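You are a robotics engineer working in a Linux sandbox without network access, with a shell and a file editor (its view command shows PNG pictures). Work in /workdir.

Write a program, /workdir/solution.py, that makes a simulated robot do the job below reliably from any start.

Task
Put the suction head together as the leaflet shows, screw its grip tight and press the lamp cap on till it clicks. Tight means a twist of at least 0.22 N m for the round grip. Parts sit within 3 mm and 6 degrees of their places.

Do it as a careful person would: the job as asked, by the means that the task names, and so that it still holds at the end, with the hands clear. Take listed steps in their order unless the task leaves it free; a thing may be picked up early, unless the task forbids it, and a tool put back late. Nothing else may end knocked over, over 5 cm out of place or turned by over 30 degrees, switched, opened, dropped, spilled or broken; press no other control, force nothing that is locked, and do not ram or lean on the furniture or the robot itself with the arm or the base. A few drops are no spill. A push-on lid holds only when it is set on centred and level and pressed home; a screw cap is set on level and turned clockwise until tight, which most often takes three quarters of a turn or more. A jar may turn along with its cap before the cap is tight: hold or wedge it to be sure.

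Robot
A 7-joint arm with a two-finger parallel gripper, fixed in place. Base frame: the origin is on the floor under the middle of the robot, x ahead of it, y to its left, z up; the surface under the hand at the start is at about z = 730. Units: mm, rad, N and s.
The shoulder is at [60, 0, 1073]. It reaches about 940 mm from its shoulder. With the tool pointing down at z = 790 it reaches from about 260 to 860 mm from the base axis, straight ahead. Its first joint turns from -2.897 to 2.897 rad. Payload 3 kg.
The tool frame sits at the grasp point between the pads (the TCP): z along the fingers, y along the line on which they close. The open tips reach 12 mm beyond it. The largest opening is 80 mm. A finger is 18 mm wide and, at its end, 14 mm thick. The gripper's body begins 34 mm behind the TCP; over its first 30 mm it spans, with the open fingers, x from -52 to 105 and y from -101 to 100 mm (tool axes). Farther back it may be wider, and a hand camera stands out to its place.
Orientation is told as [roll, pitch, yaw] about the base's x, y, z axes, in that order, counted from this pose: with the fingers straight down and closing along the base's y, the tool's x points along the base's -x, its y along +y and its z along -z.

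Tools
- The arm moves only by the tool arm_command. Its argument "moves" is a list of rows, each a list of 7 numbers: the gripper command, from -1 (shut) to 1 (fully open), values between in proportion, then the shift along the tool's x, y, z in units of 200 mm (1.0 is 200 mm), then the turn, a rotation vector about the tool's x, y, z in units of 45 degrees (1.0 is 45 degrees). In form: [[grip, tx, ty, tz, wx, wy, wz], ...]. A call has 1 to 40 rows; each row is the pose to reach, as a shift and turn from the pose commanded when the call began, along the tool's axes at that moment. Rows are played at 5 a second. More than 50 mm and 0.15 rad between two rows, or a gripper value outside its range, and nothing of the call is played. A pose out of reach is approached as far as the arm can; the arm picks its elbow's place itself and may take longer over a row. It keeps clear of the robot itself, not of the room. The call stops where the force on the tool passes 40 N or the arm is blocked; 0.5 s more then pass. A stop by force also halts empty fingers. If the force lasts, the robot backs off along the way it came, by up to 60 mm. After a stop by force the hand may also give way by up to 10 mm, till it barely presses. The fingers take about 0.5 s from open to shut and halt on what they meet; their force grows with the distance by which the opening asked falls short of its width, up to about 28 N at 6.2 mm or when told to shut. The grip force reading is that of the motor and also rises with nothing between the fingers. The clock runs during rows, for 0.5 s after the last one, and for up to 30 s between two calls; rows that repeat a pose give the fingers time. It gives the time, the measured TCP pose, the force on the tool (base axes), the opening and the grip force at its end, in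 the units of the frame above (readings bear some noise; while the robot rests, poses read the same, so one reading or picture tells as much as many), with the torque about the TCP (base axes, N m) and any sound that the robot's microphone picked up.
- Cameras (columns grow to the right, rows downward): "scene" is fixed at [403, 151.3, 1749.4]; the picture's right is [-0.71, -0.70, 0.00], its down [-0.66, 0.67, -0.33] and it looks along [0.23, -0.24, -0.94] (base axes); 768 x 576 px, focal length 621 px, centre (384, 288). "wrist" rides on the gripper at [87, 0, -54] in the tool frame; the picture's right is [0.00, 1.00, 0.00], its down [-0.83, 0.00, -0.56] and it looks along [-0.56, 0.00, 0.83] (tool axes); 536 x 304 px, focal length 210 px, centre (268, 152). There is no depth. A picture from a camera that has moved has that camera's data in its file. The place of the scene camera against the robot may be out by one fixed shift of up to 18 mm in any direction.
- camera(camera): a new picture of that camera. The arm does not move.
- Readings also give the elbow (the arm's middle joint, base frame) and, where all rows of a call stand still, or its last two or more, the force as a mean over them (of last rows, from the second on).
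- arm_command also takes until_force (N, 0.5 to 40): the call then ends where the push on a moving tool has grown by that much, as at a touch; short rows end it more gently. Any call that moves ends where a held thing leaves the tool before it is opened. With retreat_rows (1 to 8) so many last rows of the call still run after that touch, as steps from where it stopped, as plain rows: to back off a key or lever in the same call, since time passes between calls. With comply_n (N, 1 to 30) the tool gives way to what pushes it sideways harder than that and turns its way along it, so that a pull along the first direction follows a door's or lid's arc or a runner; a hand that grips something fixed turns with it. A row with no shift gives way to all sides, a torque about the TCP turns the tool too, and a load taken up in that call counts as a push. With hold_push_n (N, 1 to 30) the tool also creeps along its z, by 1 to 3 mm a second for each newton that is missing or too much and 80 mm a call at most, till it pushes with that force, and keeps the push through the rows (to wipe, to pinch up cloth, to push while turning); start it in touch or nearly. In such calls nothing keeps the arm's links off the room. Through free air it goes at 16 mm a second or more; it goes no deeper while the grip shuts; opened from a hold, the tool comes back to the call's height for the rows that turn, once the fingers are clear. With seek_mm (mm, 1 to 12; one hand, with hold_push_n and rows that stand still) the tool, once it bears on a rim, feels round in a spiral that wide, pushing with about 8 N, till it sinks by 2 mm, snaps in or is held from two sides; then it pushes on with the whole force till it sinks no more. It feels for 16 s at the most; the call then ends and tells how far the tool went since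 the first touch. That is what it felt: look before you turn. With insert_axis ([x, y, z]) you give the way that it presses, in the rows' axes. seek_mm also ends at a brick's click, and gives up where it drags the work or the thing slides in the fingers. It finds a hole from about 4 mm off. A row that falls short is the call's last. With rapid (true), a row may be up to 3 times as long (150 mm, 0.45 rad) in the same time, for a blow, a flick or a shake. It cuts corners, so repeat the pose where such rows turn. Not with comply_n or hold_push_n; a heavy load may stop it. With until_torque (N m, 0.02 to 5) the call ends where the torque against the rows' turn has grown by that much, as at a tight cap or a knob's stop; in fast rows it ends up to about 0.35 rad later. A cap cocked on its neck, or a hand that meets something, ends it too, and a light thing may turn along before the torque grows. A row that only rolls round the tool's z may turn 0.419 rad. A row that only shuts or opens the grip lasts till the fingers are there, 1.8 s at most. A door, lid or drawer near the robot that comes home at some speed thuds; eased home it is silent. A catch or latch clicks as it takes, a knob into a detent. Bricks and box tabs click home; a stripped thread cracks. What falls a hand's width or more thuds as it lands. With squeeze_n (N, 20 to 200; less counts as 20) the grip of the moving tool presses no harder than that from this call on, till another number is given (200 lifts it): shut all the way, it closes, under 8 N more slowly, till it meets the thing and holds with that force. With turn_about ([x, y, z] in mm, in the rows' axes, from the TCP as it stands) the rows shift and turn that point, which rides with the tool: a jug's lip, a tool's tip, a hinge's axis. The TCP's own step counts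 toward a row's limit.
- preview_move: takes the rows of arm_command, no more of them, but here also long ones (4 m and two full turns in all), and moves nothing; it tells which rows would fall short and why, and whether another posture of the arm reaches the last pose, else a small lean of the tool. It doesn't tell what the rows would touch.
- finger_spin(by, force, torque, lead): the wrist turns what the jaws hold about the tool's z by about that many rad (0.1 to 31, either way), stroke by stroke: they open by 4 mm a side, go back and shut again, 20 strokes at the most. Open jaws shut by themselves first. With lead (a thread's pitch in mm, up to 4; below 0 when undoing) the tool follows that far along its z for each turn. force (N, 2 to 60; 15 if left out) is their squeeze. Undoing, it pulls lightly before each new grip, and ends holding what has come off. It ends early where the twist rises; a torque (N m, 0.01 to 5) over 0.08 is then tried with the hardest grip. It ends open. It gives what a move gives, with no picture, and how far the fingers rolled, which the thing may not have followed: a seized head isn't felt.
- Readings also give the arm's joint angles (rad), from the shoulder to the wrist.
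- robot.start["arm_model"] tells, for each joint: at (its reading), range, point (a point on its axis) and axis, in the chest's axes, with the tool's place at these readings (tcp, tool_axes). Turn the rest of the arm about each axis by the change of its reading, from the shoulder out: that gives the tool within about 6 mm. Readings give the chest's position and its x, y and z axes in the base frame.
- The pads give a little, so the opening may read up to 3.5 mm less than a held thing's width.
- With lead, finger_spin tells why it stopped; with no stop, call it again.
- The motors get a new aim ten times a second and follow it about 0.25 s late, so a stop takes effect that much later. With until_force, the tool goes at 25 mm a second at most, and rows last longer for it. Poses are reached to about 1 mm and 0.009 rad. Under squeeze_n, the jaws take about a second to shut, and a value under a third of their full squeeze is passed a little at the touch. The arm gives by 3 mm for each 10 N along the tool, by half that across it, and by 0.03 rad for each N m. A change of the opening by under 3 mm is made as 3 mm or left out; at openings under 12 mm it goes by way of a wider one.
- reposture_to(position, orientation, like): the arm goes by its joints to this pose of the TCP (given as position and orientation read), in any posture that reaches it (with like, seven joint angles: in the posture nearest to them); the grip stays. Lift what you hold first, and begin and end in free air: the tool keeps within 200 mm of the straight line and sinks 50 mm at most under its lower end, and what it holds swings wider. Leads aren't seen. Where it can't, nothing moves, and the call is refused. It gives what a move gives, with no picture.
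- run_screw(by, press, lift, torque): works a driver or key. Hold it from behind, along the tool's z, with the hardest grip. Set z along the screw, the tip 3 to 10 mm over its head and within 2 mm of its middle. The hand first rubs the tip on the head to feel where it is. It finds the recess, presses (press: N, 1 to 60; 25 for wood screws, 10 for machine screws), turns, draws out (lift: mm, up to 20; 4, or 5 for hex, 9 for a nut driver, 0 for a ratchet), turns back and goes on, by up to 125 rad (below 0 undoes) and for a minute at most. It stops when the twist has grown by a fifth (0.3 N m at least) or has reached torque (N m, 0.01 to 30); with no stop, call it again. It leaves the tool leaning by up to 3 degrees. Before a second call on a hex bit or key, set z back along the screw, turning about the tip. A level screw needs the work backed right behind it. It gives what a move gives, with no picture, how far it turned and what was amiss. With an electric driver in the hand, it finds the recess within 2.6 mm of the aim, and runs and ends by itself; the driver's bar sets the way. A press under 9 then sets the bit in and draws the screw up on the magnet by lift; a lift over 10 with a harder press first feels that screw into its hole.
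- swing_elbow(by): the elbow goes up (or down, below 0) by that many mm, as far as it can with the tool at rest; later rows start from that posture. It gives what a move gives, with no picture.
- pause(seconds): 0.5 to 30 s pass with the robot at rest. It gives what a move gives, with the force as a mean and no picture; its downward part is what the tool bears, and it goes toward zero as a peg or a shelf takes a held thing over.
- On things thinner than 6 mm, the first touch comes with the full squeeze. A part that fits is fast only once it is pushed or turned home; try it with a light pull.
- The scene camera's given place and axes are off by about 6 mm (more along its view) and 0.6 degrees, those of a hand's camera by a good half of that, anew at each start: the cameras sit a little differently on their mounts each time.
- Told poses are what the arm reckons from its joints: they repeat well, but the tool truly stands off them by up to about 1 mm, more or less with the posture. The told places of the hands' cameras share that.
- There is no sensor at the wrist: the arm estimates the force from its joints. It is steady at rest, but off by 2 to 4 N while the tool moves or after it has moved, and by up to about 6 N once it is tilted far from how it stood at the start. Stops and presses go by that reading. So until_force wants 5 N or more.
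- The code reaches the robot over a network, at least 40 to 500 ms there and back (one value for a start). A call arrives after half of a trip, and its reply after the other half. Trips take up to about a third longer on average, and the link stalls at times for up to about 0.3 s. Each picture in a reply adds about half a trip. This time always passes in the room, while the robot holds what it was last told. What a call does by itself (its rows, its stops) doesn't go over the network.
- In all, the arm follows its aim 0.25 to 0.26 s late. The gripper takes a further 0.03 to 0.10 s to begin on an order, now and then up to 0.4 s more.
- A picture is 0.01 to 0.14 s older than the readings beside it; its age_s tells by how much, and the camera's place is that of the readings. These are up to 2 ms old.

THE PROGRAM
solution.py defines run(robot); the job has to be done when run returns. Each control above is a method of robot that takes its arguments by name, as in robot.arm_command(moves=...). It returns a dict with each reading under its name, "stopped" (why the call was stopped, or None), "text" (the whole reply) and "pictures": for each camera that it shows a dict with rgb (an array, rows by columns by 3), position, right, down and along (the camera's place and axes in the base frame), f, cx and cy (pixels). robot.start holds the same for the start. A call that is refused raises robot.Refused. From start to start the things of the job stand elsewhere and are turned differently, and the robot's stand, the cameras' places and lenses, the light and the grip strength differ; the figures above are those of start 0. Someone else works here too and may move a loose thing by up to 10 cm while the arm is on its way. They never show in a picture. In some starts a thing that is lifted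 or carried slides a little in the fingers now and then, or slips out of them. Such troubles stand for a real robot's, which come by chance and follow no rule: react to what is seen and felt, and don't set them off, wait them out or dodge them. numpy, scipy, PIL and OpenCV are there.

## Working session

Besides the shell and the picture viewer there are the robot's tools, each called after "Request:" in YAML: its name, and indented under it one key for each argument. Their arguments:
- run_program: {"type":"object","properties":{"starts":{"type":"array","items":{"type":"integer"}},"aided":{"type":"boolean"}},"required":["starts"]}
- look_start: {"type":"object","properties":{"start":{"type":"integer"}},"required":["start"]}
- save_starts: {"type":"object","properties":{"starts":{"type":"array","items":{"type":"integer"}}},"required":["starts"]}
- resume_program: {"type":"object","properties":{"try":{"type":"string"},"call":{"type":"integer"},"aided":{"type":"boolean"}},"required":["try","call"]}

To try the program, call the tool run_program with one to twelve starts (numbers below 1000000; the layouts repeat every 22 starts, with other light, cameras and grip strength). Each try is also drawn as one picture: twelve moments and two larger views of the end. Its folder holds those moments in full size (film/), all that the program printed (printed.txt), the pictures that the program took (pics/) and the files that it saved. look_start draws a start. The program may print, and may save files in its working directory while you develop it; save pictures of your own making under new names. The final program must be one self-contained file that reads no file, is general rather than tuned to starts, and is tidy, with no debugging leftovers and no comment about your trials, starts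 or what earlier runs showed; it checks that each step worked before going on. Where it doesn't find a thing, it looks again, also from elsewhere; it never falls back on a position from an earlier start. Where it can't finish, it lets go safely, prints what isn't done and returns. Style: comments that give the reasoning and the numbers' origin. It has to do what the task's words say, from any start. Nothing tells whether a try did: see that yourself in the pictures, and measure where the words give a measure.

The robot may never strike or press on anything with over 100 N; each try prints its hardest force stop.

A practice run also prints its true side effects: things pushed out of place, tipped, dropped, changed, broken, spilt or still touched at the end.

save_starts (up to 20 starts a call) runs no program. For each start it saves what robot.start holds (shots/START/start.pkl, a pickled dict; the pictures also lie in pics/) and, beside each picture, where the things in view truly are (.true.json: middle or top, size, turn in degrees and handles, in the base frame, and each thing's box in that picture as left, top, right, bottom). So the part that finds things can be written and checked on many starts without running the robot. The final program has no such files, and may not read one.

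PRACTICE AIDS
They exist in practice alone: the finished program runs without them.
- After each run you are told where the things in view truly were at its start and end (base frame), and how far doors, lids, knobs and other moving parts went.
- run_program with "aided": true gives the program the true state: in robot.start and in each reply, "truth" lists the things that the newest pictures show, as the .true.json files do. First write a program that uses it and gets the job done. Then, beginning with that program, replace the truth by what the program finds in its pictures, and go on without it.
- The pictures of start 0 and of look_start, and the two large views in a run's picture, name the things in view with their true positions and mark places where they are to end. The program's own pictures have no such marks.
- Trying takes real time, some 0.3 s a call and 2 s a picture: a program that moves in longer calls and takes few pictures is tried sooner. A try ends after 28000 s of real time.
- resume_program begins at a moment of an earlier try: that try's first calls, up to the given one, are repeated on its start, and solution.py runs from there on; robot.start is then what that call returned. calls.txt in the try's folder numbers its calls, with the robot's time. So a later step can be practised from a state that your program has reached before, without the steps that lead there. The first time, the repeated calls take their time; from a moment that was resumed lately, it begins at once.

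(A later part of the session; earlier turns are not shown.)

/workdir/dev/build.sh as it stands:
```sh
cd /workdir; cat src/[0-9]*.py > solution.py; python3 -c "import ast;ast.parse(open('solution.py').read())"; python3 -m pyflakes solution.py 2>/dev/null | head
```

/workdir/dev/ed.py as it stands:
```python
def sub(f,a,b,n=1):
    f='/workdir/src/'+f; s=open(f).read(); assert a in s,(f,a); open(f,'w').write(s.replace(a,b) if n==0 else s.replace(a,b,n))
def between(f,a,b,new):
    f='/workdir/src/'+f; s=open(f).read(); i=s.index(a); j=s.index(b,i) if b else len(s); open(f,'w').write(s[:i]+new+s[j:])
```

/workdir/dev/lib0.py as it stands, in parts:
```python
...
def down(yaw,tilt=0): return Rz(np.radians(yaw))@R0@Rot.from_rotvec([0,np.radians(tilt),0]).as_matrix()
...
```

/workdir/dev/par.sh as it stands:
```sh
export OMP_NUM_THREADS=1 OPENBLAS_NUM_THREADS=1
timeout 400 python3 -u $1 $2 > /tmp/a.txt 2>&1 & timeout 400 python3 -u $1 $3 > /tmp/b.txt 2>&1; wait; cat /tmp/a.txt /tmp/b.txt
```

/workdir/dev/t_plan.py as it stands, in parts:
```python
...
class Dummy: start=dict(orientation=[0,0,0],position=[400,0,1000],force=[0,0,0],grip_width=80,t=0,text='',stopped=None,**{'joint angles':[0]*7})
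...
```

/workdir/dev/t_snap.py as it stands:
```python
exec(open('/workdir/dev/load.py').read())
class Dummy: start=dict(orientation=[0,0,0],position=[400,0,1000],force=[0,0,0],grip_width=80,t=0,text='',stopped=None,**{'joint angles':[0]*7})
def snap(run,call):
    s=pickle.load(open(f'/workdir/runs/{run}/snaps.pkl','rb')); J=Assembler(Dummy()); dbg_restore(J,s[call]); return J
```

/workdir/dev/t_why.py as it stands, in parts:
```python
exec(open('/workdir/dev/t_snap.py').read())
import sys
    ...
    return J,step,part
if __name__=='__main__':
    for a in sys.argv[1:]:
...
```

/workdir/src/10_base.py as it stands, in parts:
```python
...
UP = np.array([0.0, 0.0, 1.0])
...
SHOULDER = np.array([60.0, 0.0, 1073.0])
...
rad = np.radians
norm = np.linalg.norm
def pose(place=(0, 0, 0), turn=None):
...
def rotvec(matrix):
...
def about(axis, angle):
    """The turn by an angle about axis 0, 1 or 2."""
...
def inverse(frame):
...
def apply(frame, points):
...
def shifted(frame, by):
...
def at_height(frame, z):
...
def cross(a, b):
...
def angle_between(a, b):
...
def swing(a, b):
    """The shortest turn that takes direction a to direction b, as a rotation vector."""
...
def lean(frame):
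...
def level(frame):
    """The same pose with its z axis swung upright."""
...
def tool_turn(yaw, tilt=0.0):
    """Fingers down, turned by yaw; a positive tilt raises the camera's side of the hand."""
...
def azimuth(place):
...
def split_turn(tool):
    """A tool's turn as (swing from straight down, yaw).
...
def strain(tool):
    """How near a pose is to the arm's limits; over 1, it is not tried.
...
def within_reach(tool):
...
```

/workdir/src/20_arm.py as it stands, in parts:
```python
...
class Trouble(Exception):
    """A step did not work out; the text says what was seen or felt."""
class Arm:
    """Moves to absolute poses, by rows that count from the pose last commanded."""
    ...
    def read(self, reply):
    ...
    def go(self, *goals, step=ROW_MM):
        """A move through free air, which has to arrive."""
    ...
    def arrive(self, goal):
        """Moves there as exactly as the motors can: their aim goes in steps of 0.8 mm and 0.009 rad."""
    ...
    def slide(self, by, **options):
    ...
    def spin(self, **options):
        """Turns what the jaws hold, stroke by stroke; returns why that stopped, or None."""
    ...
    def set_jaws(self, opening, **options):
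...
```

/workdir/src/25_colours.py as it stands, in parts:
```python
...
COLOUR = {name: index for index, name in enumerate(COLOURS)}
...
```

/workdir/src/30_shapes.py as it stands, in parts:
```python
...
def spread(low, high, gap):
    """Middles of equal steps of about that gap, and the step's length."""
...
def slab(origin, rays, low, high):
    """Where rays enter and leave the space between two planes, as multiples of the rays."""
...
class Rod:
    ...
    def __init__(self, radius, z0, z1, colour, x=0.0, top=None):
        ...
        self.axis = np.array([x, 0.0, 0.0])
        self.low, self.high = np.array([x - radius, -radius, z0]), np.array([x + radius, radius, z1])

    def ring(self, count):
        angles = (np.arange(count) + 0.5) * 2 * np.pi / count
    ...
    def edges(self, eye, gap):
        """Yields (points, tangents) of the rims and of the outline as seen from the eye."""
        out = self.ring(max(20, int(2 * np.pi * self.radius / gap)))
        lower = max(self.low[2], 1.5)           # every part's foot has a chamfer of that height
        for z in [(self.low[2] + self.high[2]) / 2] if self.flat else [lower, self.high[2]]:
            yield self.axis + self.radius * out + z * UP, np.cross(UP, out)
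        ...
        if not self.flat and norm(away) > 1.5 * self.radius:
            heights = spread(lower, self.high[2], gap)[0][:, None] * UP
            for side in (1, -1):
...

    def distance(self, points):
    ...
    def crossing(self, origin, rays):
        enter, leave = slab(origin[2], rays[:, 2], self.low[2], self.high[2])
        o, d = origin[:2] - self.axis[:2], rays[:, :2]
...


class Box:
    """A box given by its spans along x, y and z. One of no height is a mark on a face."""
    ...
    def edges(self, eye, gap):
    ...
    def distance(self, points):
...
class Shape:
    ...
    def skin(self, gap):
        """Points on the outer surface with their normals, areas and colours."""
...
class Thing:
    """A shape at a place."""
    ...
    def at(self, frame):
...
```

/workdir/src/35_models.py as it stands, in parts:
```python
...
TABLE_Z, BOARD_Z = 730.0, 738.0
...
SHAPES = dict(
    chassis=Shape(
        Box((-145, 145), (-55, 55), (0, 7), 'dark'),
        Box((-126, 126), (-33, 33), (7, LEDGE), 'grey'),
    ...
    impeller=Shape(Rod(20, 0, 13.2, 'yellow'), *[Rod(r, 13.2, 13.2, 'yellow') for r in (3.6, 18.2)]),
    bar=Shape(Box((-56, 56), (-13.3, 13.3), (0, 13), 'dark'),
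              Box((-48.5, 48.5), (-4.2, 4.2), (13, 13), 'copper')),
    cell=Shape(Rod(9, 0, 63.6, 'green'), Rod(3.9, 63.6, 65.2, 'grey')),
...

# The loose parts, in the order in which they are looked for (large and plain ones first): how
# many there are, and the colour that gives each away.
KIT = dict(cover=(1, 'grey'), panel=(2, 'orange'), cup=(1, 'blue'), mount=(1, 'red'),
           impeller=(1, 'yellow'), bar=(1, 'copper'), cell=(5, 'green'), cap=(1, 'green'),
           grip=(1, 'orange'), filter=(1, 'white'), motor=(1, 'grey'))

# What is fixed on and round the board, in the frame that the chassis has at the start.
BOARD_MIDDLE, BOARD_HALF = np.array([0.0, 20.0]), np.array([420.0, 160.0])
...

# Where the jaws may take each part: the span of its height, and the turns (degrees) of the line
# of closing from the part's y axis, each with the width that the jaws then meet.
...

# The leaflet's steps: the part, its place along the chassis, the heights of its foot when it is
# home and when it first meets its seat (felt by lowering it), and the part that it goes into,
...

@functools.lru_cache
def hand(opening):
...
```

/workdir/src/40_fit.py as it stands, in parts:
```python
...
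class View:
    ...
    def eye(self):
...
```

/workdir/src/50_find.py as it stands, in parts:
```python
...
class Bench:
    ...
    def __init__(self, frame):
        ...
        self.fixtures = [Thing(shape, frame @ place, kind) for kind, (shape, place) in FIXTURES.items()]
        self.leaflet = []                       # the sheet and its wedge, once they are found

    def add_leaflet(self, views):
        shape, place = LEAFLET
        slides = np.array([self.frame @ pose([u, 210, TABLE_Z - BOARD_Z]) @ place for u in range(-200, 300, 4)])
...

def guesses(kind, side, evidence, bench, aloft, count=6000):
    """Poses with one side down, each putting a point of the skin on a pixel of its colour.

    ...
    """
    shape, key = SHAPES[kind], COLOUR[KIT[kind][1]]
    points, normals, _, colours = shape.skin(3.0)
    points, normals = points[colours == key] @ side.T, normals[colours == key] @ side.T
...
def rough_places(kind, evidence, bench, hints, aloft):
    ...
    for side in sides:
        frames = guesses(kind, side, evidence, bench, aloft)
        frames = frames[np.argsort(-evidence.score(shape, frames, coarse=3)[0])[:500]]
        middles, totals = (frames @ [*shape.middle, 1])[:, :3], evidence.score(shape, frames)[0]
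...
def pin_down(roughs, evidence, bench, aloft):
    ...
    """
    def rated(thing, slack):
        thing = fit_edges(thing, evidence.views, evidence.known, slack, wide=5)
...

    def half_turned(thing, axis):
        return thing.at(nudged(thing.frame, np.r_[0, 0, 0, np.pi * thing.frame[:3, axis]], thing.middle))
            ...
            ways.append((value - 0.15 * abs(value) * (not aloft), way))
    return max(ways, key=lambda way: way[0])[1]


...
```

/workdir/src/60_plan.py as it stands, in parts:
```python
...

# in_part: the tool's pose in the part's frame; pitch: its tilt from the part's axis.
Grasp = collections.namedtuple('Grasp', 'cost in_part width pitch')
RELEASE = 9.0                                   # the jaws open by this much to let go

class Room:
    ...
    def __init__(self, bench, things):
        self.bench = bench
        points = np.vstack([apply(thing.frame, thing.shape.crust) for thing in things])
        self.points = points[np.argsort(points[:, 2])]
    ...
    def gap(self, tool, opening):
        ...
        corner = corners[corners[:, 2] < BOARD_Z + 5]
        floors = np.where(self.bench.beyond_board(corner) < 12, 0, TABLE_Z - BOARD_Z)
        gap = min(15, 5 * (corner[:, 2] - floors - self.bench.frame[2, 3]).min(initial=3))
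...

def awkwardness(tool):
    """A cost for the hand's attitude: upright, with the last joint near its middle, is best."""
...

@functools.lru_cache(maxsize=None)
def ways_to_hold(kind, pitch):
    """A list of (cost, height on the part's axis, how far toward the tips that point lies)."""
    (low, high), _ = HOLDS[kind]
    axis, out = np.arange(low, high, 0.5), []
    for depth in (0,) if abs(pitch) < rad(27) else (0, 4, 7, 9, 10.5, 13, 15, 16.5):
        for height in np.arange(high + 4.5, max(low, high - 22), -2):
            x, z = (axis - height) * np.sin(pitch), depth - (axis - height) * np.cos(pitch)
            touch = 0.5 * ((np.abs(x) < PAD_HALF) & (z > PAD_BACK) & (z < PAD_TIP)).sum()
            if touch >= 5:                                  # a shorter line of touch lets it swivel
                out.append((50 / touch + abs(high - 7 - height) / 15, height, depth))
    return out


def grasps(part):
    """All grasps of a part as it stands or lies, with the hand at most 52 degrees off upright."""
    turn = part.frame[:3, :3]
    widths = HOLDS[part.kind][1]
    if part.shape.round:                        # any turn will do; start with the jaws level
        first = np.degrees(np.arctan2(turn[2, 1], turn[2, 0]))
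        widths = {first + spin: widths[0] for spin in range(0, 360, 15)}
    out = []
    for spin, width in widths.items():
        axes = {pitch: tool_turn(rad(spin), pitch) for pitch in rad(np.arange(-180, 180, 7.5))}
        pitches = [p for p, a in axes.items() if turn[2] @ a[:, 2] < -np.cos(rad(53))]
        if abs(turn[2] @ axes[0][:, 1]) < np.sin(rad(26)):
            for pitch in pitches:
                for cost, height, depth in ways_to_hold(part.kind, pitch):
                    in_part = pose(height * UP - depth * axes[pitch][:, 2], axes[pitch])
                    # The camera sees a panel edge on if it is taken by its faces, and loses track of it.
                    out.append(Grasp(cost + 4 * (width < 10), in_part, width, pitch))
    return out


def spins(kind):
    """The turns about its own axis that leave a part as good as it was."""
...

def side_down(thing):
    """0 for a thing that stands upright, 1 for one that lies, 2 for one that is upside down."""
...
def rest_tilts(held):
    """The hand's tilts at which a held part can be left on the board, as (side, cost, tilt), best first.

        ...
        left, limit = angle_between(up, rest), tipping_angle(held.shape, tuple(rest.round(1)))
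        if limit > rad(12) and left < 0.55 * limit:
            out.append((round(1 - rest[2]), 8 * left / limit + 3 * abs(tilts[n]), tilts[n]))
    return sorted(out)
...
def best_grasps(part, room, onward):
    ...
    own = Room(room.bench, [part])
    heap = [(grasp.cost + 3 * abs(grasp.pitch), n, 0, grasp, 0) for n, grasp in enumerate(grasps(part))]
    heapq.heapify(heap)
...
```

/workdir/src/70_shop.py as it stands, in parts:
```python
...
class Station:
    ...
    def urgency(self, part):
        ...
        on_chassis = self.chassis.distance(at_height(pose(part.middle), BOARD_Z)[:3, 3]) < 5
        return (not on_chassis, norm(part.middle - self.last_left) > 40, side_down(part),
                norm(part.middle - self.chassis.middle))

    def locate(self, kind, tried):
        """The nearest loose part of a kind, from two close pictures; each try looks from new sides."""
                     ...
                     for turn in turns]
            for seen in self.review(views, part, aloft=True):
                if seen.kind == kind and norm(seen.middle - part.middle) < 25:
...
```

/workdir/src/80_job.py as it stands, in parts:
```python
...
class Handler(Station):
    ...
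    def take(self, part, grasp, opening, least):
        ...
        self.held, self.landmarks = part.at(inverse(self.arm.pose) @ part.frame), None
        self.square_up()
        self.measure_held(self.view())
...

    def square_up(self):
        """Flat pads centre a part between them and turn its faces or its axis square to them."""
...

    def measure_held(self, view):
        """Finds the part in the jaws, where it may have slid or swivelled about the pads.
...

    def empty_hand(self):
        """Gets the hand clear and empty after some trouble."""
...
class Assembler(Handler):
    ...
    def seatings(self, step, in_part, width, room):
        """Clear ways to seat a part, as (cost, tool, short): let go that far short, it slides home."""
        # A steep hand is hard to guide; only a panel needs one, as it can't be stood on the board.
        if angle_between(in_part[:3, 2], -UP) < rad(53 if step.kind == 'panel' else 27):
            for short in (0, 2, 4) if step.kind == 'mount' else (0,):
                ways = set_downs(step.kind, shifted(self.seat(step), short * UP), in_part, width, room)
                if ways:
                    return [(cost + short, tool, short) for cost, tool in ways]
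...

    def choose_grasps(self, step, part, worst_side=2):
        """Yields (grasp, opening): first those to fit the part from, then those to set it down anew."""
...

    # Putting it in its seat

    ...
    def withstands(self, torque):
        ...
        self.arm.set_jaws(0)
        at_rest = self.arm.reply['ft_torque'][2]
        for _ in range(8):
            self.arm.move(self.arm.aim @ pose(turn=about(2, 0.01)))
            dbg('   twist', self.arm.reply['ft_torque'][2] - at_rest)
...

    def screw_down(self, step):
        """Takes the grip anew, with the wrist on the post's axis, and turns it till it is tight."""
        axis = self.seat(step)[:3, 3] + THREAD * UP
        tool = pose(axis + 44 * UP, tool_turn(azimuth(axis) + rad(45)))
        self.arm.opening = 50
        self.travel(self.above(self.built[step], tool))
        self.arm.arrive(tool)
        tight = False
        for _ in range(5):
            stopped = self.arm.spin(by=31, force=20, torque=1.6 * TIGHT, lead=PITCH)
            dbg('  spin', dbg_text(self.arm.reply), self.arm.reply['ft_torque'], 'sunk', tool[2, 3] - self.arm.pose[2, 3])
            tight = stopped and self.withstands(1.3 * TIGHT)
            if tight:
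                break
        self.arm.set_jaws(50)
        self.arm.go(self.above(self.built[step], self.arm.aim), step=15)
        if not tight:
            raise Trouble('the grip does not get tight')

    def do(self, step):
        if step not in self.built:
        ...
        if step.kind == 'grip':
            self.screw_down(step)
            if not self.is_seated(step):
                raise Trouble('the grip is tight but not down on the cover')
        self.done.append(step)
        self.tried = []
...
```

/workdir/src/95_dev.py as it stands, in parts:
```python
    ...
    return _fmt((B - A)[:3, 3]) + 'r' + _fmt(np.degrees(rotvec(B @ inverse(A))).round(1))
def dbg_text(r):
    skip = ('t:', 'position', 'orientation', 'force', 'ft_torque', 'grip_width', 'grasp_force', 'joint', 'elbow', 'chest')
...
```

View /workdir/pics/v.png

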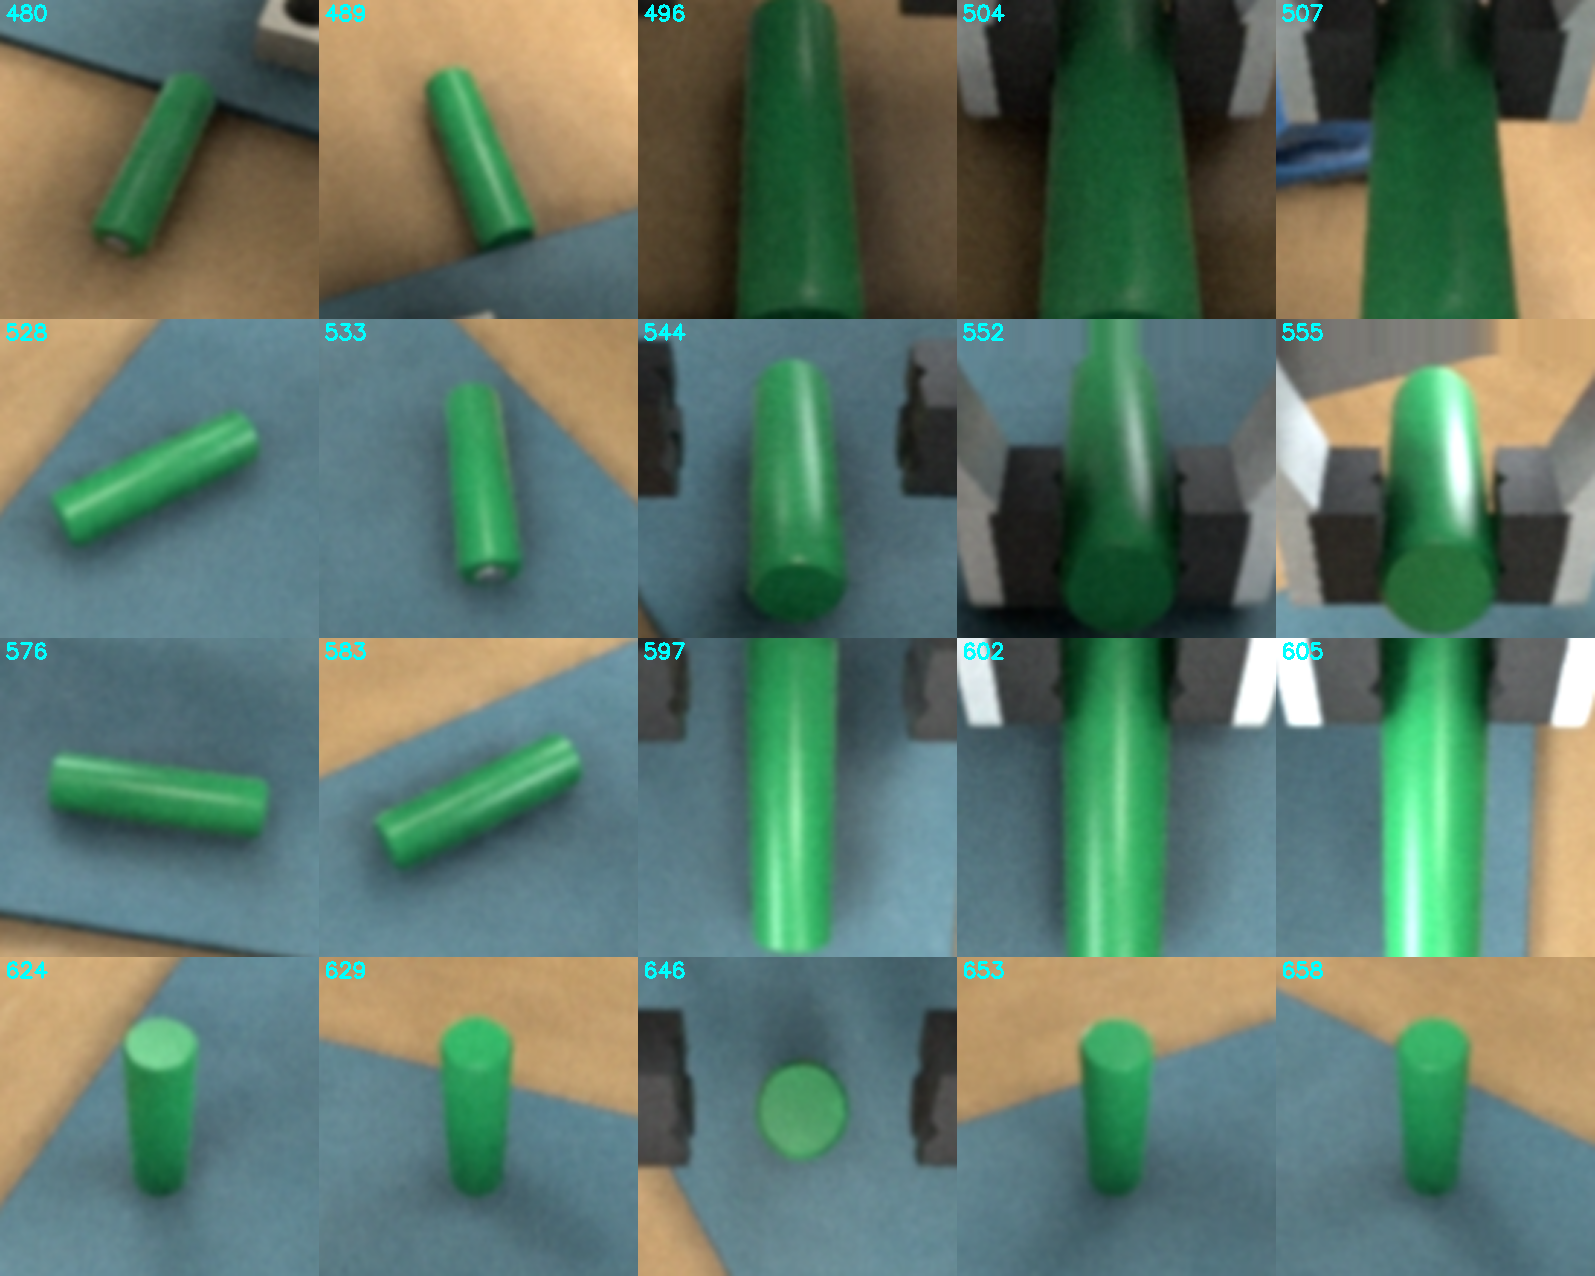

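```bash
cd /workdir && cp -r src /tmp/src_017 && cat > /tmp/e.py <<'E'
exec(open('/workdir/dev/ed.py').read())
# ---- shapes
sub('30_shapes.py','''        self.low, self.high = np.array([x - radius, -radius, z0]), np.array([x + radius, radius, z1])
''','''        self.low, self.high = np.array([x - radius, -radius, z0]), np.array([x + radius, radius, z1])
        self.foot = max(z0, 1.5)                # every part's foot has a chamfer of that height
''')
sub('30_shapes.py','''        lower = max(self.low[2], 1.5)           # every part's foot has a chamfer of that height
''','')
sub('30_shapes.py','else [lower, self.high[2]]','else [self.foot, self.high[2]]')
sub('30_shapes.py','spread(lower, self.high[2], gap)','spread(self.foot, self.high[2], gap)')
sub('30_shapes.py','slab(origin[2], rays[:, 2], self.low[2], self.high[2])','slab(origin[2], rays[:, 2], self.foot, self.high[2])')
# ---- models
sub('35_models.py',"""    bar=Shape(Box((-56, 56), (-13.3, 13.3), (0, 13), 'dark'),
""","""    bar=Shape(Box((-56, 56), (-13.3, 13.3), (0, 13), 'dark'), Box((-53, 53), (-10.3, 10.3), (0, 0), 'dark'),
""")
between('35_models.py','# The loose parts, in the order','# What is fixed on','''# The loose parts, in the order in which they are looked for (large and plain ones first): how
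# many there are, and the colours that give each away.
KIT = dict(cover=(1, 'grey'), panel=(2, 'orange'), cup=(1, 'blue'), mount=(1, 'red'),
           impeller=(1, 'yellow'), bar=(1, 'copper dark'), cell=(5, 'green'), cap=(1, 'green'),
           grip=(1, 'orange'), filter=(1, 'white'), motor=(1, 'grey'))

''')
between('35_models.py','# Where the jaws may take each part',"# The leaflet's steps",'''# Where the jaws may take a part: the width that they meet, and the span of a line that the pads
# bear on, with the axes of the closing and of that line, and a point on it. A part is fitted from
# its first hold; the others serve to move it out of a tight spot or to turn it over.
Hold = collections.namedtuple('Hold', 'width span axes through', defaults=['yz', (0, 0, 0)])
HOLDS = dict(
    cup=[Hold(42, (2, 42))],
    mount=[Hold(38, (2, 28))],
    motor=[Hold(30, (2, 38)), Hold(55, (-3, 3), 'zx', (0, 0, 27.5))],
    filter=[Hold(35, (44.5, 55)), Hold(33, (2, 34)), Hold(55, (-12, 12), 'zx', (0, 0, 27.5))],
    impeller=[Hold(40, (0, 13))],
    cell=[Hold(18, (2, 63.5)), Hold(65, (-4, 4), 'zx', (0, 0, 32.6))],
    grip=[Hold(36, (8, 52)), Hold(52, (-14, 14), 'zx', (0, 0, 26.1))],
    cap=[Hold(16, (0, 13)), Hold(13, (-7, 7), 'zx', (0, 0, 6.4))],
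    panel=[Hold(58, (2, 80)), Hold(8, (45, 80), 'xz')],
    # These two are hollow underneath, so from top to bottom they are pinched over a side wall.
    bar=[Hold(27, (0, 13)), Hold(27, (-56, 56), 'yx', (0, 0, 6.5)),
         *[Hold(13, (-56, 56), 'zx', (0, y, 6.5)) for y in (-10, 10)]],
    cover=[Hold(58, (40, 68)), *[Hold(58, (-112, 112), 'yx', (0, 0, z)) for z in (10, 58)],
           *[Hold(68, (-112, 112), 'zx', (0, y, 34)) for y in (-25, 25)]])

''')
# ---- find
sub('50_find.py','''        self.leaflet = []                       # the sheet and its wedge, once they are found
''','''        self.leaflet = []                       # the sheet and its wedge, once they are found
        top = Box(*(BOARD_MIDDLE + [[-1], [1]] * BOARD_HALF).T, (0, 0), 'board')
        self.rim = apply(frame, np.vstack([points for points, _ in top.edges(UP, 3)]))
''')
sub('50_find.py','def guesses(kind, side, evidence, bench, aloft, count=6000):','def guesses(shape, colour, side, evidence, bench, aloft, count=6000):')
sub('50_find.py','each putting a point of the skin on a pixel of its colour.','each putting a point of the skin on a pixel of that colour.')
sub('50_find.py','''    shape, key = SHAPES[kind], COLOUR[KIT[kind][1]]
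''','''    key = COLOUR[colour]
''')
sub('50_find.py','''        frames = guesses(kind, side, evidence, bench, aloft)
''','''        frames = np.vstack([guesses(shape, colour, side, evidence, bench, aloft) for colour in KIT[kind][1].split()])
''')
between('50_find.py','    def rated(thing, slack):','    def half_turned','''    def rating(thing):
        value = ((edge_support(thing, evidence.views, evidence.known) - 0.3).sum()
                 + evidence.score(thing.shape, thing.frame[None])[0][0] / 25)
        return value + 0.1 * abs(value) * (lean(thing.frame) < rad(45))

    def rated(thing, slack):
        thing = fit_edges(thing, evidence.views, evidence.known, slack, wide=5)
        return rating(thing), thing

''')
sub('50_find.py','''    return max(ways, key=lambda way: way[0])[1]
''','''    best = max(ways, key=lambda way: way[0])[1]
    # A cell's ends differ by a few pixels, which tell only between two poses that are else the same.
    return max(best, half_turned(best, 0), key=rating)
''')
# ---- plan
sub('60_plan.py','''# in_part: the tool's pose in the part's frame; pitch: its tilt from the part's axis.
Grasp = collections.namedtuple('Grasp', 'cost in_part width pitch')
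''','''Grasp = collections.namedtuple('Grasp', 'cost in_part width')     # the tool's pose in the part's frame
''')
sub('60_plan.py','np.vstack([apply(thing.frame, thing.shape.crust) for thing in things])','np.vstack([bench.rim, *[apply(thing.frame, thing.shape.crust) for thing in things]])')
sub('60_plan.py','beyond_board(corner) < 12','beyond_board(corner) < 2')
between('60_plan.py','''@functools.lru_cache(maxsize=None)
def ways_to_hold''','def spins(kind)','''@functools.lru_cache(maxsize=None)
def ways_to_hold(hold, pitch):
    """A list of (cost, place on the hold's line, how far toward the tips that place lies)."""
    low, high = hold.span
    line, out = np.arange(low, high, 0.5), []
    best = high - 7 if hold.axes[1] == 'z' else 0           # the top of a part, or else its middle
    for depth in (0,) if abs(np.sin(pitch)) < 0.45 else (0, 4, 7, 9, 10.5, 13, 15, 16.5):
        for place in np.arange(high + 4.5, low - 5, -max(2, (high - low) / 30)):
            x, z = (line - place) * np.sin(pitch), depth - (line - place) * np.cos(pitch)
            touch = 0.5 * ((np.abs(x) < PAD_HALF) & (z > PAD_BACK) & (z < PAD_TIP)).sum()
            if touch >= 5:                                  # a shorter line of touch lets it swivel
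                out.append((50 / touch + abs(best - place) / 15, place, depth))
    return out


def grasps(part):
    """Yields the grasps of a part as it stands or lies, with the hand at most 52 degrees off upright."""
    up = part.frame[2, :3]
    # Any turn will do for a round part; the first has the jaws level.
    turns = np.arctan2(up[1], up[0]) + rad(np.arange(0, 360, 15)) if part.shape.round else (0, np.pi)
    for hold, turn, pitch in itertools.product(HOLDS[part.kind], turns, rad(np.arange(-180, 180, 7.5))):
        y, z = (np.eye(3)['xyz'.index(name)] for name in hold.axes)
        axes = np.stack([cross(y, z), y, z], 1)
        axes = about(2, turn) @ axes if part.shape.round else axes @ about(2, turn)
        tool = axes @ tool_turn(0, pitch)
        if up @ tool[:, 2] < -np.cos(rad(53)) and abs(up @ tool[:, 1]) < np.sin(rad(26)):
            extra = 3 * angle_between(tool[:, 2], -UP) + 4 * (hold is not HOLDS[part.kind][0])
            highest = max(end * up @ axes[:, 2] for end in hold.span)
            for cost, place, depth in ways_to_hold(hold, pitch):
                if place * up @ axes[:, 2] > highest - 22:  # farther down, the palm is only more in the way
                    yield Grasp(cost + extra, pose(hold.through + place * axes[:, 2] - depth * tool[:, 2], tool),
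                                hold.width)


''')
between('60_plan.py','def side_down(thing)','@functools','''def turns_to_go(shape, up):
    """How often a part with this direction up has to be turned over till it stands upright.

    The hand can turn it by a quarter at a time, and only about the line of closing. So a bar that
    lies on its side has to be stood on its end first, just as one that is upside down.
    """
    return 2 if abs(up[1]) > 0.7 and not shape.round else round(angle_between(up, UP) / rad(90))


''')
sub('60_plan.py','as (side, cost, tilt), best first.','as (turns to go, cost, tilt).')
sub('60_plan.py','''        if limit > rad(12) and left < 0.55 * limit:
            out.append((round(1 - rest[2]), 8''','''        if limit > rad(6.3) and left < 0.55 * limit:        # the bar on its end has 6.6 degrees
            out.append((turns_to_go(held.shape, rest), 8''')
sub('60_plan.py','(grasp.cost + 3 * abs(grasp.pitch), n, 0, grasp, 0)','(grasp.cost, n, 0, grasp, 0)')
open('/workdir/src/60_plan.py','a').write('''

def drags(part, room):
    """Yields first and last poses of the shut tips to draw a part into the open, best first."""
    points, normals, _, _ = part.shape.skin(6)
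    points = apply(part.frame, points[normals @ part.frame[2, :3] > 0.8])
    points = points[np.argsort(norm(points - part.middle, axis=1))[::len(points) // 5 + 1]]
    flat, options = cKDTree(room.points[room.heights > part.bottom + 20, :2]), []
    for way, length in itertools.product(rad(np.arange(0, 360, 20)), (30, 60)):
        shift = length * about(2, way)[:, 0]
        scrape = min(part.at(shifted(part.frame, k * shift + 2 * UP)).distance(room.points).min()
                     for k in np.arange(0.2, 1.1, 0.2))
        end = part.middle + shift
        if scrape > min(3, part.distance(room.points).min() - 1):
            far = max(norm((end - SHOULDER)[:2]) - 650, 0)
            options.append((far - min(flat.query(end[:2])[0], 130), shift))
    for (_, shift), point in itertools.product(sorted(options, key=lambda option: option[0]), points):
        tools = [pose(turn=tool_turn(rad(yaw), rad(tilt))) for yaw in range(0, 360, 15) for tilt in (0, -20, -40)]
        # The lowest edge of the tips bears on the point.
        tools = [shifted(tool, point - apply(tool, [PAD_HALF * np.sign(-tool[2, 0].round(2)), 0, PAD_TIP]))
                 for tool in tools]
        for tool in sorted(tools, key=awkwardness):
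            path = [shifted(tool, k * shift) for k in (0, 0.33, 0.67, 1)]
            if all(within_reach(stop) and room.gap(stop, 0) > 3 for stop in path):
                yield path[0], path[-1]
''')
# ---- station
sub('70_shop.py',"norm(part.middle - self.last_left) > 40, side_down(part),","norm(part.middle - self.last_left) > 40, round(lean(part.frame)),")
between('70_shop.py','    def locate(self','            for seen in self.review','''    def locate(self, kind, tried, near=None):
        """A loose part of a kind, from two close pictures; each try looks from new sides."""
        self.arm.set_jaws(Arm.FULL)
        for attempt in range(tried, tried + 5):
            self.unwind()
            if kind in self.missing():
                self.survey()
            parts = [part for part in self.loose if part.kind == kind]
            if not parts:
                break
            part = min(parts, key=self.urgency if near is None else lambda part: norm(part.middle - near))
            yaw, turns, tilt = azimuth(part.middle) + rad(40) * attempt, (-35, 45), 0
            if abs(part.frame[2, 2]) < 0.7:     # only its ends tell which way round it lies
                yaw = np.arctan2(part.frame[1, 2], part.frame[0, 2]) - rad(15) * (attempt % 3)
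                turns, tilt = (20, 190), -15
            views = [self.look_at(part.middle, 150 + part.shape.reach * 0.7, yaw + rad(turn), rad(tilt), part)
                     for turn in turns]
''')
# ---- job
sub('80_job.py','self.square_up()','self.square_up(grasp.in_part)')
between('80_job.py','    def square_up','    def measure_held','''    def square_up(self, in_part):
        """Flat pads centre a part between them and turn its faces or its axis square to them."""
        askew = swing((self.held.frame @ in_part)[:3, 1], np.array([0, 1, 0]))
        frame = nudged(self.held.frame, np.r_[0, 0, 0, askew], np.zeros(3))
        self.held.frame = shifted(frame, [0, -(frame @ in_part)[1, 3], 0])

''')
sub('80_job.py','''    def empty_hand(self):''','''    def drag(self, part):
        """Presses the shut tips on a part that they cannot get round, and draws it into the open."""
        for start, end in itertools.islice(drags(part, self.room(part)), 10):
            if self.can_travel(self.above(part, start), start, end):
                dbg(' drag', part, (end - start)[:3, 3], 'yaw', np.degrees(split_turn(start)[1]), 'tilt', np.degrees(norm(split_turn(start)[0])))
                self.travel(self.above(part, start))
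                self.arm.set_jaws(0)
                if self.arm.sink(self.arm.pose[2, 3] - start[2, 3] + 4) < 8:
                    self.arm.slide((end - start)[:3, 3], step=5, hold_push_n=8)
                    dbg('  dragged', (self.arm.pose - start)[:3, 3], self.arm.force)
                    part.frame = shifted(part.frame, (self.arm.pose - start)[:3, 3] * [1, 1, 0])
                self.last_left = part.middle
                return self.rise()
        raise Trouble(f'the {part.kind} cannot be reached')

    def empty_hand(self):''')
between('80_job.py',"        # A steep hand is hard to guide",'            for short in','''        # A steep hand is hard to guide; only a panel needs one, as it can't be stood on the board.
        # And a part that is held off its middle swivels when it is pressed home.
        steepest = rad(53 if step.kind == 'panel' else 27)
        if angle_between(in_part[:3, 2], -UP) < steepest and norm(in_part[:2, 3]) < 19:
''')
between('80_job.py','    def choose_grasps','    # Putting it in its seat','''    def choose_grasps(self, step, part, most_turns=2, movable=()):
        """Yields (grasp, opening): first those to fit the part from, then those to set it down anew.

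        Movable things may be in the way, at a cost; a panel costs most, as it has to be laid flat.
        """
        room, known = self.room(part, *movable), {}

        def onward(grasp):
            tool, held = part.frame @ grasp.in_part, part.at(inverse(grasp.in_part))
            key = (grasp.width, *np.round(held.frame[:3, 2 * part.shape.round:], 1).flat)
            if key not in known:
                seatings = self.seatings(step, grasp.in_part, grasp.width, room) if step.kind == part.kind else []
                known[key] = min([cost for cost, _, _ in seatings] or
                                 [20 + 20 * turns + cost for turns, cost, _ in rest_tilts(held)
                                  if turns <= most_turns], default=None)
            if known[key] is None:
                return None
            # A grasp that has led to trouble is not the first choice again.
            changes = [inverse(other) @ tool for other in self.tried]
            repeats = sum(norm(change[:3, 3]) < 25 and norm(rotvec(change)) < rad(20) for change in changes)
            return known[key] + 2 * repeats + sum(60 + 40 * (thing.kind == 'panel')
                                                  for thing in in_the_way(tool, grasp.width, movable))

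        return best_grasps(part, room, onward)

    def gets_on(self, step, part):
        """Whether a part that is left like this is upright, or can be brought nearer to that."""
        turns = turns_to_go(part.shape, part.frame[2, :3])
        return turns == 0 or any(self.choose_grasps(step, part, turns - 1))

    def first_in_reach(self, part, choices):
        for grasp, opening in itertools.islice(choices, 25):
            tool = part.frame @ grasp.in_part
            if self.can_travel(self.above(part, tool), tool):
                return grasp, opening
        return None, None

    def pick(self, step, part, waiting=()):
        """Takes the part up. If no grasp is clear, makes room for one and returns False."""
        self.unwind()
        grasp, opening = self.first_in_reach(part, self.choose_grasps(step, part))
        if grasp:
            dbg_grasp(self, part, grasp, opening)
            least = 0.35 if self.tried else 0.45            # on a first doubt, better look again
            self.tried.append(part.frame @ grasp.in_part)
            return self.take(part, grasp, opening, least)
        movable = [other for other in without(self.loose, part, *waiting) if norm(other.middle - part.middle) < 280]
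        grasp, _ = self.first_in_reach(part, self.choose_grasps(step, part, movable=movable))
        blockers = in_the_way(part.frame @ grasp.in_part, grasp.width, movable) if grasp else []
        dbg(' blockers', part, *blockers)
        if not blockers:
            self.drag(part)
        elif self.pick(step, self.locate(blockers[0].kind, len(self.tried), blockers[0].middle), [*waiting, part]):
            self.put_down()
        return False

    def fetch(self, step):
        """Takes up a part for the step; returns the tool's pose for seating it and how far short."""
        for _ in range(10):
            if self.held or self.pick(step, self.locate(step.kind, len(self.tried))):
                self.unwind()
                for _, tool, short in self.seatings(step, inverse(self.held.frame), self.arm.width, self.room())[:6]:
                    if self.can_travel(shifted(tool, (step.mouth - step.home) * UP), tool):
                        dbg(' seating yaw', np.degrees(split_turn(tool)[1]), 'short', short, 'gap', self.room().gap(tool, self.arm.width + RELEASE))
                        return tool, short
                self.put_down(functools.partial(self.gets_on, step))
        raise Trouble(f'the {step.kind} cannot be got into the jaws the right way up')

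''')
sub('60_plan.py','''def awkwardness(tool):''','''def in_the_way(tool, width, things):
    """Those of the things that come within 4 mm of the hand as it opens round that width."""
    shape = Thing(hand(min(width + RELEASE, Arm.FULL)), tool)
    return [thing for thing in things if shape.distance(apply(thing.frame, thing.shape.crust)).min() < 4]


def awkwardness(tool):''')
between('80_job.py','    def screw_down','    def do(self','''    def screw_down(self, step):
        """Turns the grip till it is tight, about the post as seen anew: the jig may creep meanwhile."""
        for _ in range(6):
            axis = at_height(self.seat(step), self.built[step].frame[2, 3])[:3, 3]
            tool = pose(axis + 44 * UP, tool_turn(azimuth(axis) + rad(45)))
            self.arm.opening = 50
            self.travel(self.above(self.built[step], tool))
            self.arm.arrive(tool)
            stopped = self.arm.spin(by=31, force=20, torque=1.6 * TIGHT, lead=PITCH)
            dbg('  spin', dbg_text(self.arm.reply), self.arm.reply['ft_torque'], 'sunk', tool[2, 3] - self.arm.pose[2, 3])
            tight = stopped and self.withstands(1.3 * TIGHT)
            self.arm.set_jaws(50)
            self.arm.go(self.above(self.built[step], self.arm.aim), step=15)
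            if not self.is_seated(step, THREAD * (not tight)):
                raise Trouble('the grip is not down on the cover')
            if tight:
                return
        raise Trouble('the grip does not get tight')

''')
sub('80_job.py','''            self.screw_down(step)
            if not self.is_seated(step):
                raise Trouble('the grip is tight but not down on the cover')
''','''            self.screw_down(step)
''')
sub('80_job.py','''        at_rest = self.arm.reply['ft_torque'][2]
        for _ in range(8):
''','''        at_rest = self.arm.reply['ft_torque'][2]
        for _ in range(8 if self.arm.width > 30 else 0):
''')
sub('95_dev.py','def dbg_text(r):','''def dbg_grasp(j, part, grasp, opening):
    tool = part.frame @ grasp.in_part
    dbg(' grasp', part, 'pitch', round(np.degrees(angle_between(grasp.in_part[:3, 2], -UP))), 'at', grasp.in_part[:3, 3].round(1), 'w', grasp.width, opening, 'yaw', round(np.degrees(split_turn(tool)[1])), 'tilt', round(np.degrees(norm(split_turn(tool)[0]))), 'gap', j.room(part).gap(tool, opening), 'strain', strain(tool))
def dbg_text(r):''')
E
python3 /tmp/e.py && sh dev/build.sh
cat > dev/t_sim.py <<'E'
# planning-level simulation of fetch(): no pictures, the arm reaches all that within_reach allows
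exec(open('/workdir/dev/t_snap.py').read())
import sys
LOG=[]
def dbg(*a): LOG.append(' '.join(_fmt(x).replace(', ',',') for x in a))
def fake(J):
    J.can_travel=lambda *g: all(within_reach(t) for t in g)
    J.unwind=lambda:None; J.rise=lambda:None
    def travel(g): J.arm.aim=g.copy(); J.arm.pose=g.copy()
    J.travel=travel
    def locate(kind,tried,near=None):
        parts=[p for p in J.loose if p.kind==kind]
        return min(parts,key=J.urgency if near is None else lambda p:norm(p.middle-near))
    J.locate=locate
    def take(part,grasp,opening,least):
        J.loose=without(J.loose,part); J.held=part.at(inverse(grasp.in_part)); J.arm.width=grasp.width; travel(part.frame@grasp.in_part); return True
    J.take=take
    def sink(d): travel(shifted(J.arm.pose,-(d-4)*UP)); return 4
    J.arm.sink=sink; J.arm.set_jaws=lambda *a,**k:None
    J.arm.slide=lambda by,**k: travel(shifted(J.arm.pose,by))
    def let_go(): J.last_left=J.carried()[0].middle; J.held=None
    J.let_go=let_go
    return J
def sim(J,kind=None):
    fake(J); step=[s for s in J.todo() if kind in(None,s.kind)][0]; del LOG[:]; t=time.time()
    try: J.fetch(step); ok=True
    except Trouble as e: LOG.append('TROUBLE '+str(e)); ok=False
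    return ok,time.time()-t
if __name__=='__main__' and 'NOMAIN' not in globals():
    for a in sys.argv[1:]:
        r,c,k=a.split(','); J=snap(r,int(c)); print('==',a,sim(J,k)); print('\n'.join(LOG))
E
grep -A1 "STEP motor" runs/015_start20/log.txt | head -6; sh dev/par.sh dev/t_sim.py "017_start24,671,cap 017_start35,137,motor" "017_start40,135,motor 017_start38,783,bar"
```

```text
136 STEP motor -41.00 
136   call 93
--
144 STEP motor -41.00 shaken
144   call 100
--
== 017_start24,671,cap (True, 20.52821969985962)
 blockers cap@[492.6,-186.7,736.2]/0
 drag cap@[492.6,-186.7,736.2]/0 [-30.0,51.96,0.0] yaw 30.00 tilt 20.00
  dragged [-30.0,51.96,0.0] [0.0,0.0,0.0]
 grasp cap@[462.6,-134.8,736.2]/0 pitch 8 at [0.0,0.0,15.5] w 16 34 yaw 12 tilt 8 gap 12.54 strain 0.92
 seating yaw 32.56 short 0 gap 2.52
== 017_start35,137,motor (True, 29.811382293701172)
 blockers motor@[788.2,431.0,763.9]/0 panel@[752.0,369.9,779.8]/0
 grasp panel@[752.0,369.9,779.8]/0 pitch 8 at [0.0,0.0,74.1] w 58 76 yaw 90 tilt 8 gap 15 strain 0.76
 put down panel@[580.3,320.2,763.2]/58 yaw 90.00 tilt 50.00
  touched down 4
 grasp motor@[788.2,431.0,763.9]/0 pitch 23 at [0.0,0.0,40.5] w 30 48 yaw 45 tilt 22 gap 12.61 strain 0.88
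 seating yaw -54.34 short 0 gap 1.80
== 017_start40,135,motor (True, 14.268274784088135)
 blockers motor@[849.9,410.0,765.7]/0 panel@[801.0,371.6,781.4]/0 panel@[801.9,311.4,781.2]/0
 grasp panel@[801.0,371.6,781.4]/0 pitch 23 at [0.0,0.0,74.1] w 58 76 yaw 89 tilt 23 gap 7.43 strain 0.99
 put down panel@[648.8,360.2,755.0]/72 yaw 120.00 tilt 50.00
  touched down 4
 grasp motor@[849.9,410.0,765.7]/0 pitch 38 at [-1.9,-3.8,42.1] w 30 39 yaw 217 tilt 37 gap 2.33 strain 1.00
 put down motor@[592.7,-80.3,766.2]/0 yaw 30.00 tilt 37.50
  touched down 4
 grasp motor@[592.7,-80.3,766.2]/0 pitch 8 at [0.0,0.0,38.5] w 30 48 yaw 27 tilt 8 gap 14.29 strain 0.46
 seating yaw 59.75 short 0 gap 2.16
== 017_start38,783,bar (True, 12.16404914855957)
 grasp bar@[534.8,-18.7,743.6]/0 pitch 8 at [-49.1,0.0,16.9] w 27 36 yaw 101 tilt 8 gap 2.63 strain 0.94
 put down bar@[601.0,310.4,744.0]/0 yaw 90.00 tilt 7.50
  touched down 4
 grasp bar@[601.0,310.4,744.0]/0 pitch 0 at [0.0,0.0,13.5] w 27 45 yaw 90 tilt 0 gap 8.00 strain 0.53
 seating yaw 89.69 short 0 gap 8.60
```

```bash
cd /workdir && cat > /tmp/e.py <<'E'
exec(open('/workdir/dev/ed.py').read())
between('60_plan.py','def ways_to_hold','def grasps','''def ways_to_hold(hold, pitch):
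    """A list of (cost, place on the hold's line, where on the pad that place lies)."""
    low, high = hold.span
    line, out = np.arange(low, high, 0.5), []
    best = high - 7 if hold.axes[1] == 'z' else 0           # the top of a part, or else its middle
    lengthwise = abs(np.sin(pitch)) < 0.45
    spots = [(x, 0, 0) for x in (0, -5, 5)] if lengthwise else [(0, 0, z) for z in (0, 4, 7, 9, 10.5, 13, 15, 16.5)]
    for spot, place in itertools.product(spots, np.arange(high + 4.5, low - 5, -max(2, (high - low) / 30))):
        x, z = spot[0] + (line - place) * np.sin(pitch), spot[2] - (line - place) * np.cos(pitch)
        touch = 0.5 * ((np.abs(x) < PAD_HALF) & (z > PAD_BACK) & (z < PAD_TIP)).sum()
        if touch >= 5:                                      # a shorter line of touch lets it swivel
            out.append((50 / touch + abs(best - place) / 15 + abs(spot[0]), place, spot))
    return out


''')
between('60_plan.py','            for cost, place, depth in ways_to_hold','def spins','''            for cost, place, spot in ways_to_hold(hold, pitch):
                if place * up @ axes[:, 2] > highest - 22:  # farther down, the palm is only more in the way
                    yield Grasp(cost + extra, pose(hold.through + place * axes[:, 2] - tool @ spot, tool), hold.width)


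''')
between('60_plan.py','        scrape = min(','            far = max','''        gaps = [part.at(shifted(part.frame, k * shift + 2 * UP)).distance(room.points).min()
                for k in np.arange(0, 1.1, 0.1)]
        end = part.middle + shift
        if min(gaps) > min(gaps[0], 3) - 0.5 and gaps[-1] > 3:
''')
E
python3 /tmp/e.py; sh dev/build.sh; sh dev/par.sh dev/t_sim.py "017_start24,671,cap" "015_start20,100,motor"
```

```text
== 017_start24,671,cap (True, 6.838367462158203)
 grasp cap@[492.6,-186.7,736.2]/0 pitch 8 at [-2.7,4.2,16.2] w 16 25 yaw -3 tilt 7 gap 3.09 strain 0.72
 seating yaw 47.56 short 0 gap 3.28
== 015_start20,100,motor (True, 54.018001079559326)
 blockers motor@[863.1,372.3,745.2]/90 panel@[751.8,320.5,780.7]/0 filter@[737.1,366.3,765.6]/0
 grasp panel@[751.8,320.5,780.7]/0 pitch 8 at [0.0,0.0,74.1] w 58 76 yaw 90 tilt 8 gap 15 strain 0.58
 put down panel@[600.1,310.6,764.0]/58 yaw 90.00 tilt 50.00
  touched down 4
 blockers motor@[863.1,372.3,745.2]/90 filter@[737.1,366.3,765.6]/0
 grasp filter@[737.1,366.3,765.6]/0 pitch 0 at [0.0,0.0,51.5] w 35 53 yaw 61 tilt 0 gap 15 strain 0.75
 put down filter@[540.1,-189.4,765.6]/0 yaw -60.00 tilt 0.00
  touched down 4
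 grasp motor@[863.1,372.3,745.2]/90 pitch 128 at [-3.2,0.0,6.1] w 30 48 yaw 177 tilt 38 gap 10.14 strain 0.99
 put down motor@[560.1,410.6,752.7]/90 yaw 90.00 tilt 37.50
  touched down 4
 grasp motor@[560.1,410.6,752.7]/90 pitch 45 at [-4.9,0.0,35.4] w 30 48 yaw -90 tilt 45 gap 6.54 strain 0.90
 put down motor@[560.1,410.6,767.7]/10 yaw 150.00 tilt 35.00
  touched down 4
 grasp motor@[560.1,410.6,765.6]/0 pitch 8 at [0.0,0.0,38.5] w 30 48 yaw 75 tilt 8 gap 15 strain 0.14
 seating yaw 59.68 short 0 gap 1.94
```

```bash
cd /workdir && cat > dev/t_rand.py <<'E'
NOMAIN=1
exec(open('/workdir/dev/t_sim.py').read())
seed,budget=int(sys.argv[1]),float(sys.argv[2]); kinds=sys.argv[3:] or list(KIT)
runs=['017_start%d'%s for s in (29,31,32,36,41,6,8)]
S={r:pickle.load(open(f'/workdir/runs/{r}/snaps.pkl','rb')) for r in runs}
def case(n,kind):
    g=np.random.default_rng(n); r=runs[g.integers(len(runs))]
    calls=[c for c,s in S[r].items() if not s['held'] and len(s['built'])<16 and STEPS[len(s['built'])].kind==kind and any(k==kind for k,_ in s['loose'])]
    J=Assembler(Dummy()); dbg_restore(J,pickle.loads(pickle.dumps(S[r][calls[g.integers(len(calls))]])))
    part=min([p for p in J.loose if p.kind==kind],key=J.urgency); room=J.room(part); a=part.middle; b=J.seat(J.todo()[0])[:3,3]
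    sides=[np.eye(3),about(1,np.pi/2),about(1,np.pi)] if part.shape.round else [about(1,np.pi/2)] if kind=='panel' else [np.eye(3),about(0,np.pi/2),about(1,np.pi)]
    if kind in('cell','motor','filter','grip'): sides=[about(1,np.pi/2)]
    side=sides[g.integers(len(sides))]
    while True:
        p=a+(b-a)*g.uniform(.2,1)+g.normal(size=3)*50
        t=J.bench.resting(part.at(pose(p,about(2,g.uniform(0,7))@side)))
        c=apply(t.frame,t.shape.corners)
        if t.at(shifted(t.frame,.5*UP)).distance(room.points).min()>0 and J.chassis.distance(at_height(pose(t.middle),BOARD_Z+3)[:3,3])>0: break
    part.frame=t.frame; J.last_left=t.middle
    return J,part,r
if budget==0:
    J,part,r=case(seed,kinds[0]); print(r,_fmt(part),J.bench.local(part.middle).round(),sim(J)); print('\n'.join(LOG)); sys.exit()
t0=time.time(); n=seed
while time.time()-t0<budget:
    n+=1; kind=kinds[n%len(kinds)]; J,part,r=case(n,kind); d=_fmt(part); l=J.bench.local(part.middle).round()[:2]; ok,t=sim(J)
    print(n,'ok  ' if ok else 'FAIL',d.split('@')[0],d.split('/')[1],l,'%ds'%t,''.join(dict(grasp='g',drag='D',blockers='b',put='p').get(x.split()[0],'') for x in LOG),'' if ok else LOG[-1][8:],flush=True)
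E
sh dev/par.sh dev/t_rand.py "0 450" "1000 450" > /tmp/r.txt; wc -l /tmp/r.txt; grep -E "FAIL|D|b" /tmp/r.txt | grep -E "FAIL| [gpbD]*[bD][gpbD]* $"; awk '{k=$3" "$4; c[k]=c[k]" "$(NF)} END{for(k in c) print k, c[k]}' /tmp/r.txt | sort
```

```text
12 /tmp/r.txt
6 ok   cell 90 [  28. -239.] 110s bDbDgpgpg 
1001 FAIL cover 90 [ -3. 153.] 23s gpg there is no place to set the cover down
bar 180  gpgpg
cap 180  gpgpg
cell 90  bDbDgpgpg
cover 0  g
cover 90  down
cup 0  g
filter 90  gpg
grip 90  gpg
impeller 180  gpgpgpg
motor 90  gpg
mount 0  g
panel 90  g
```

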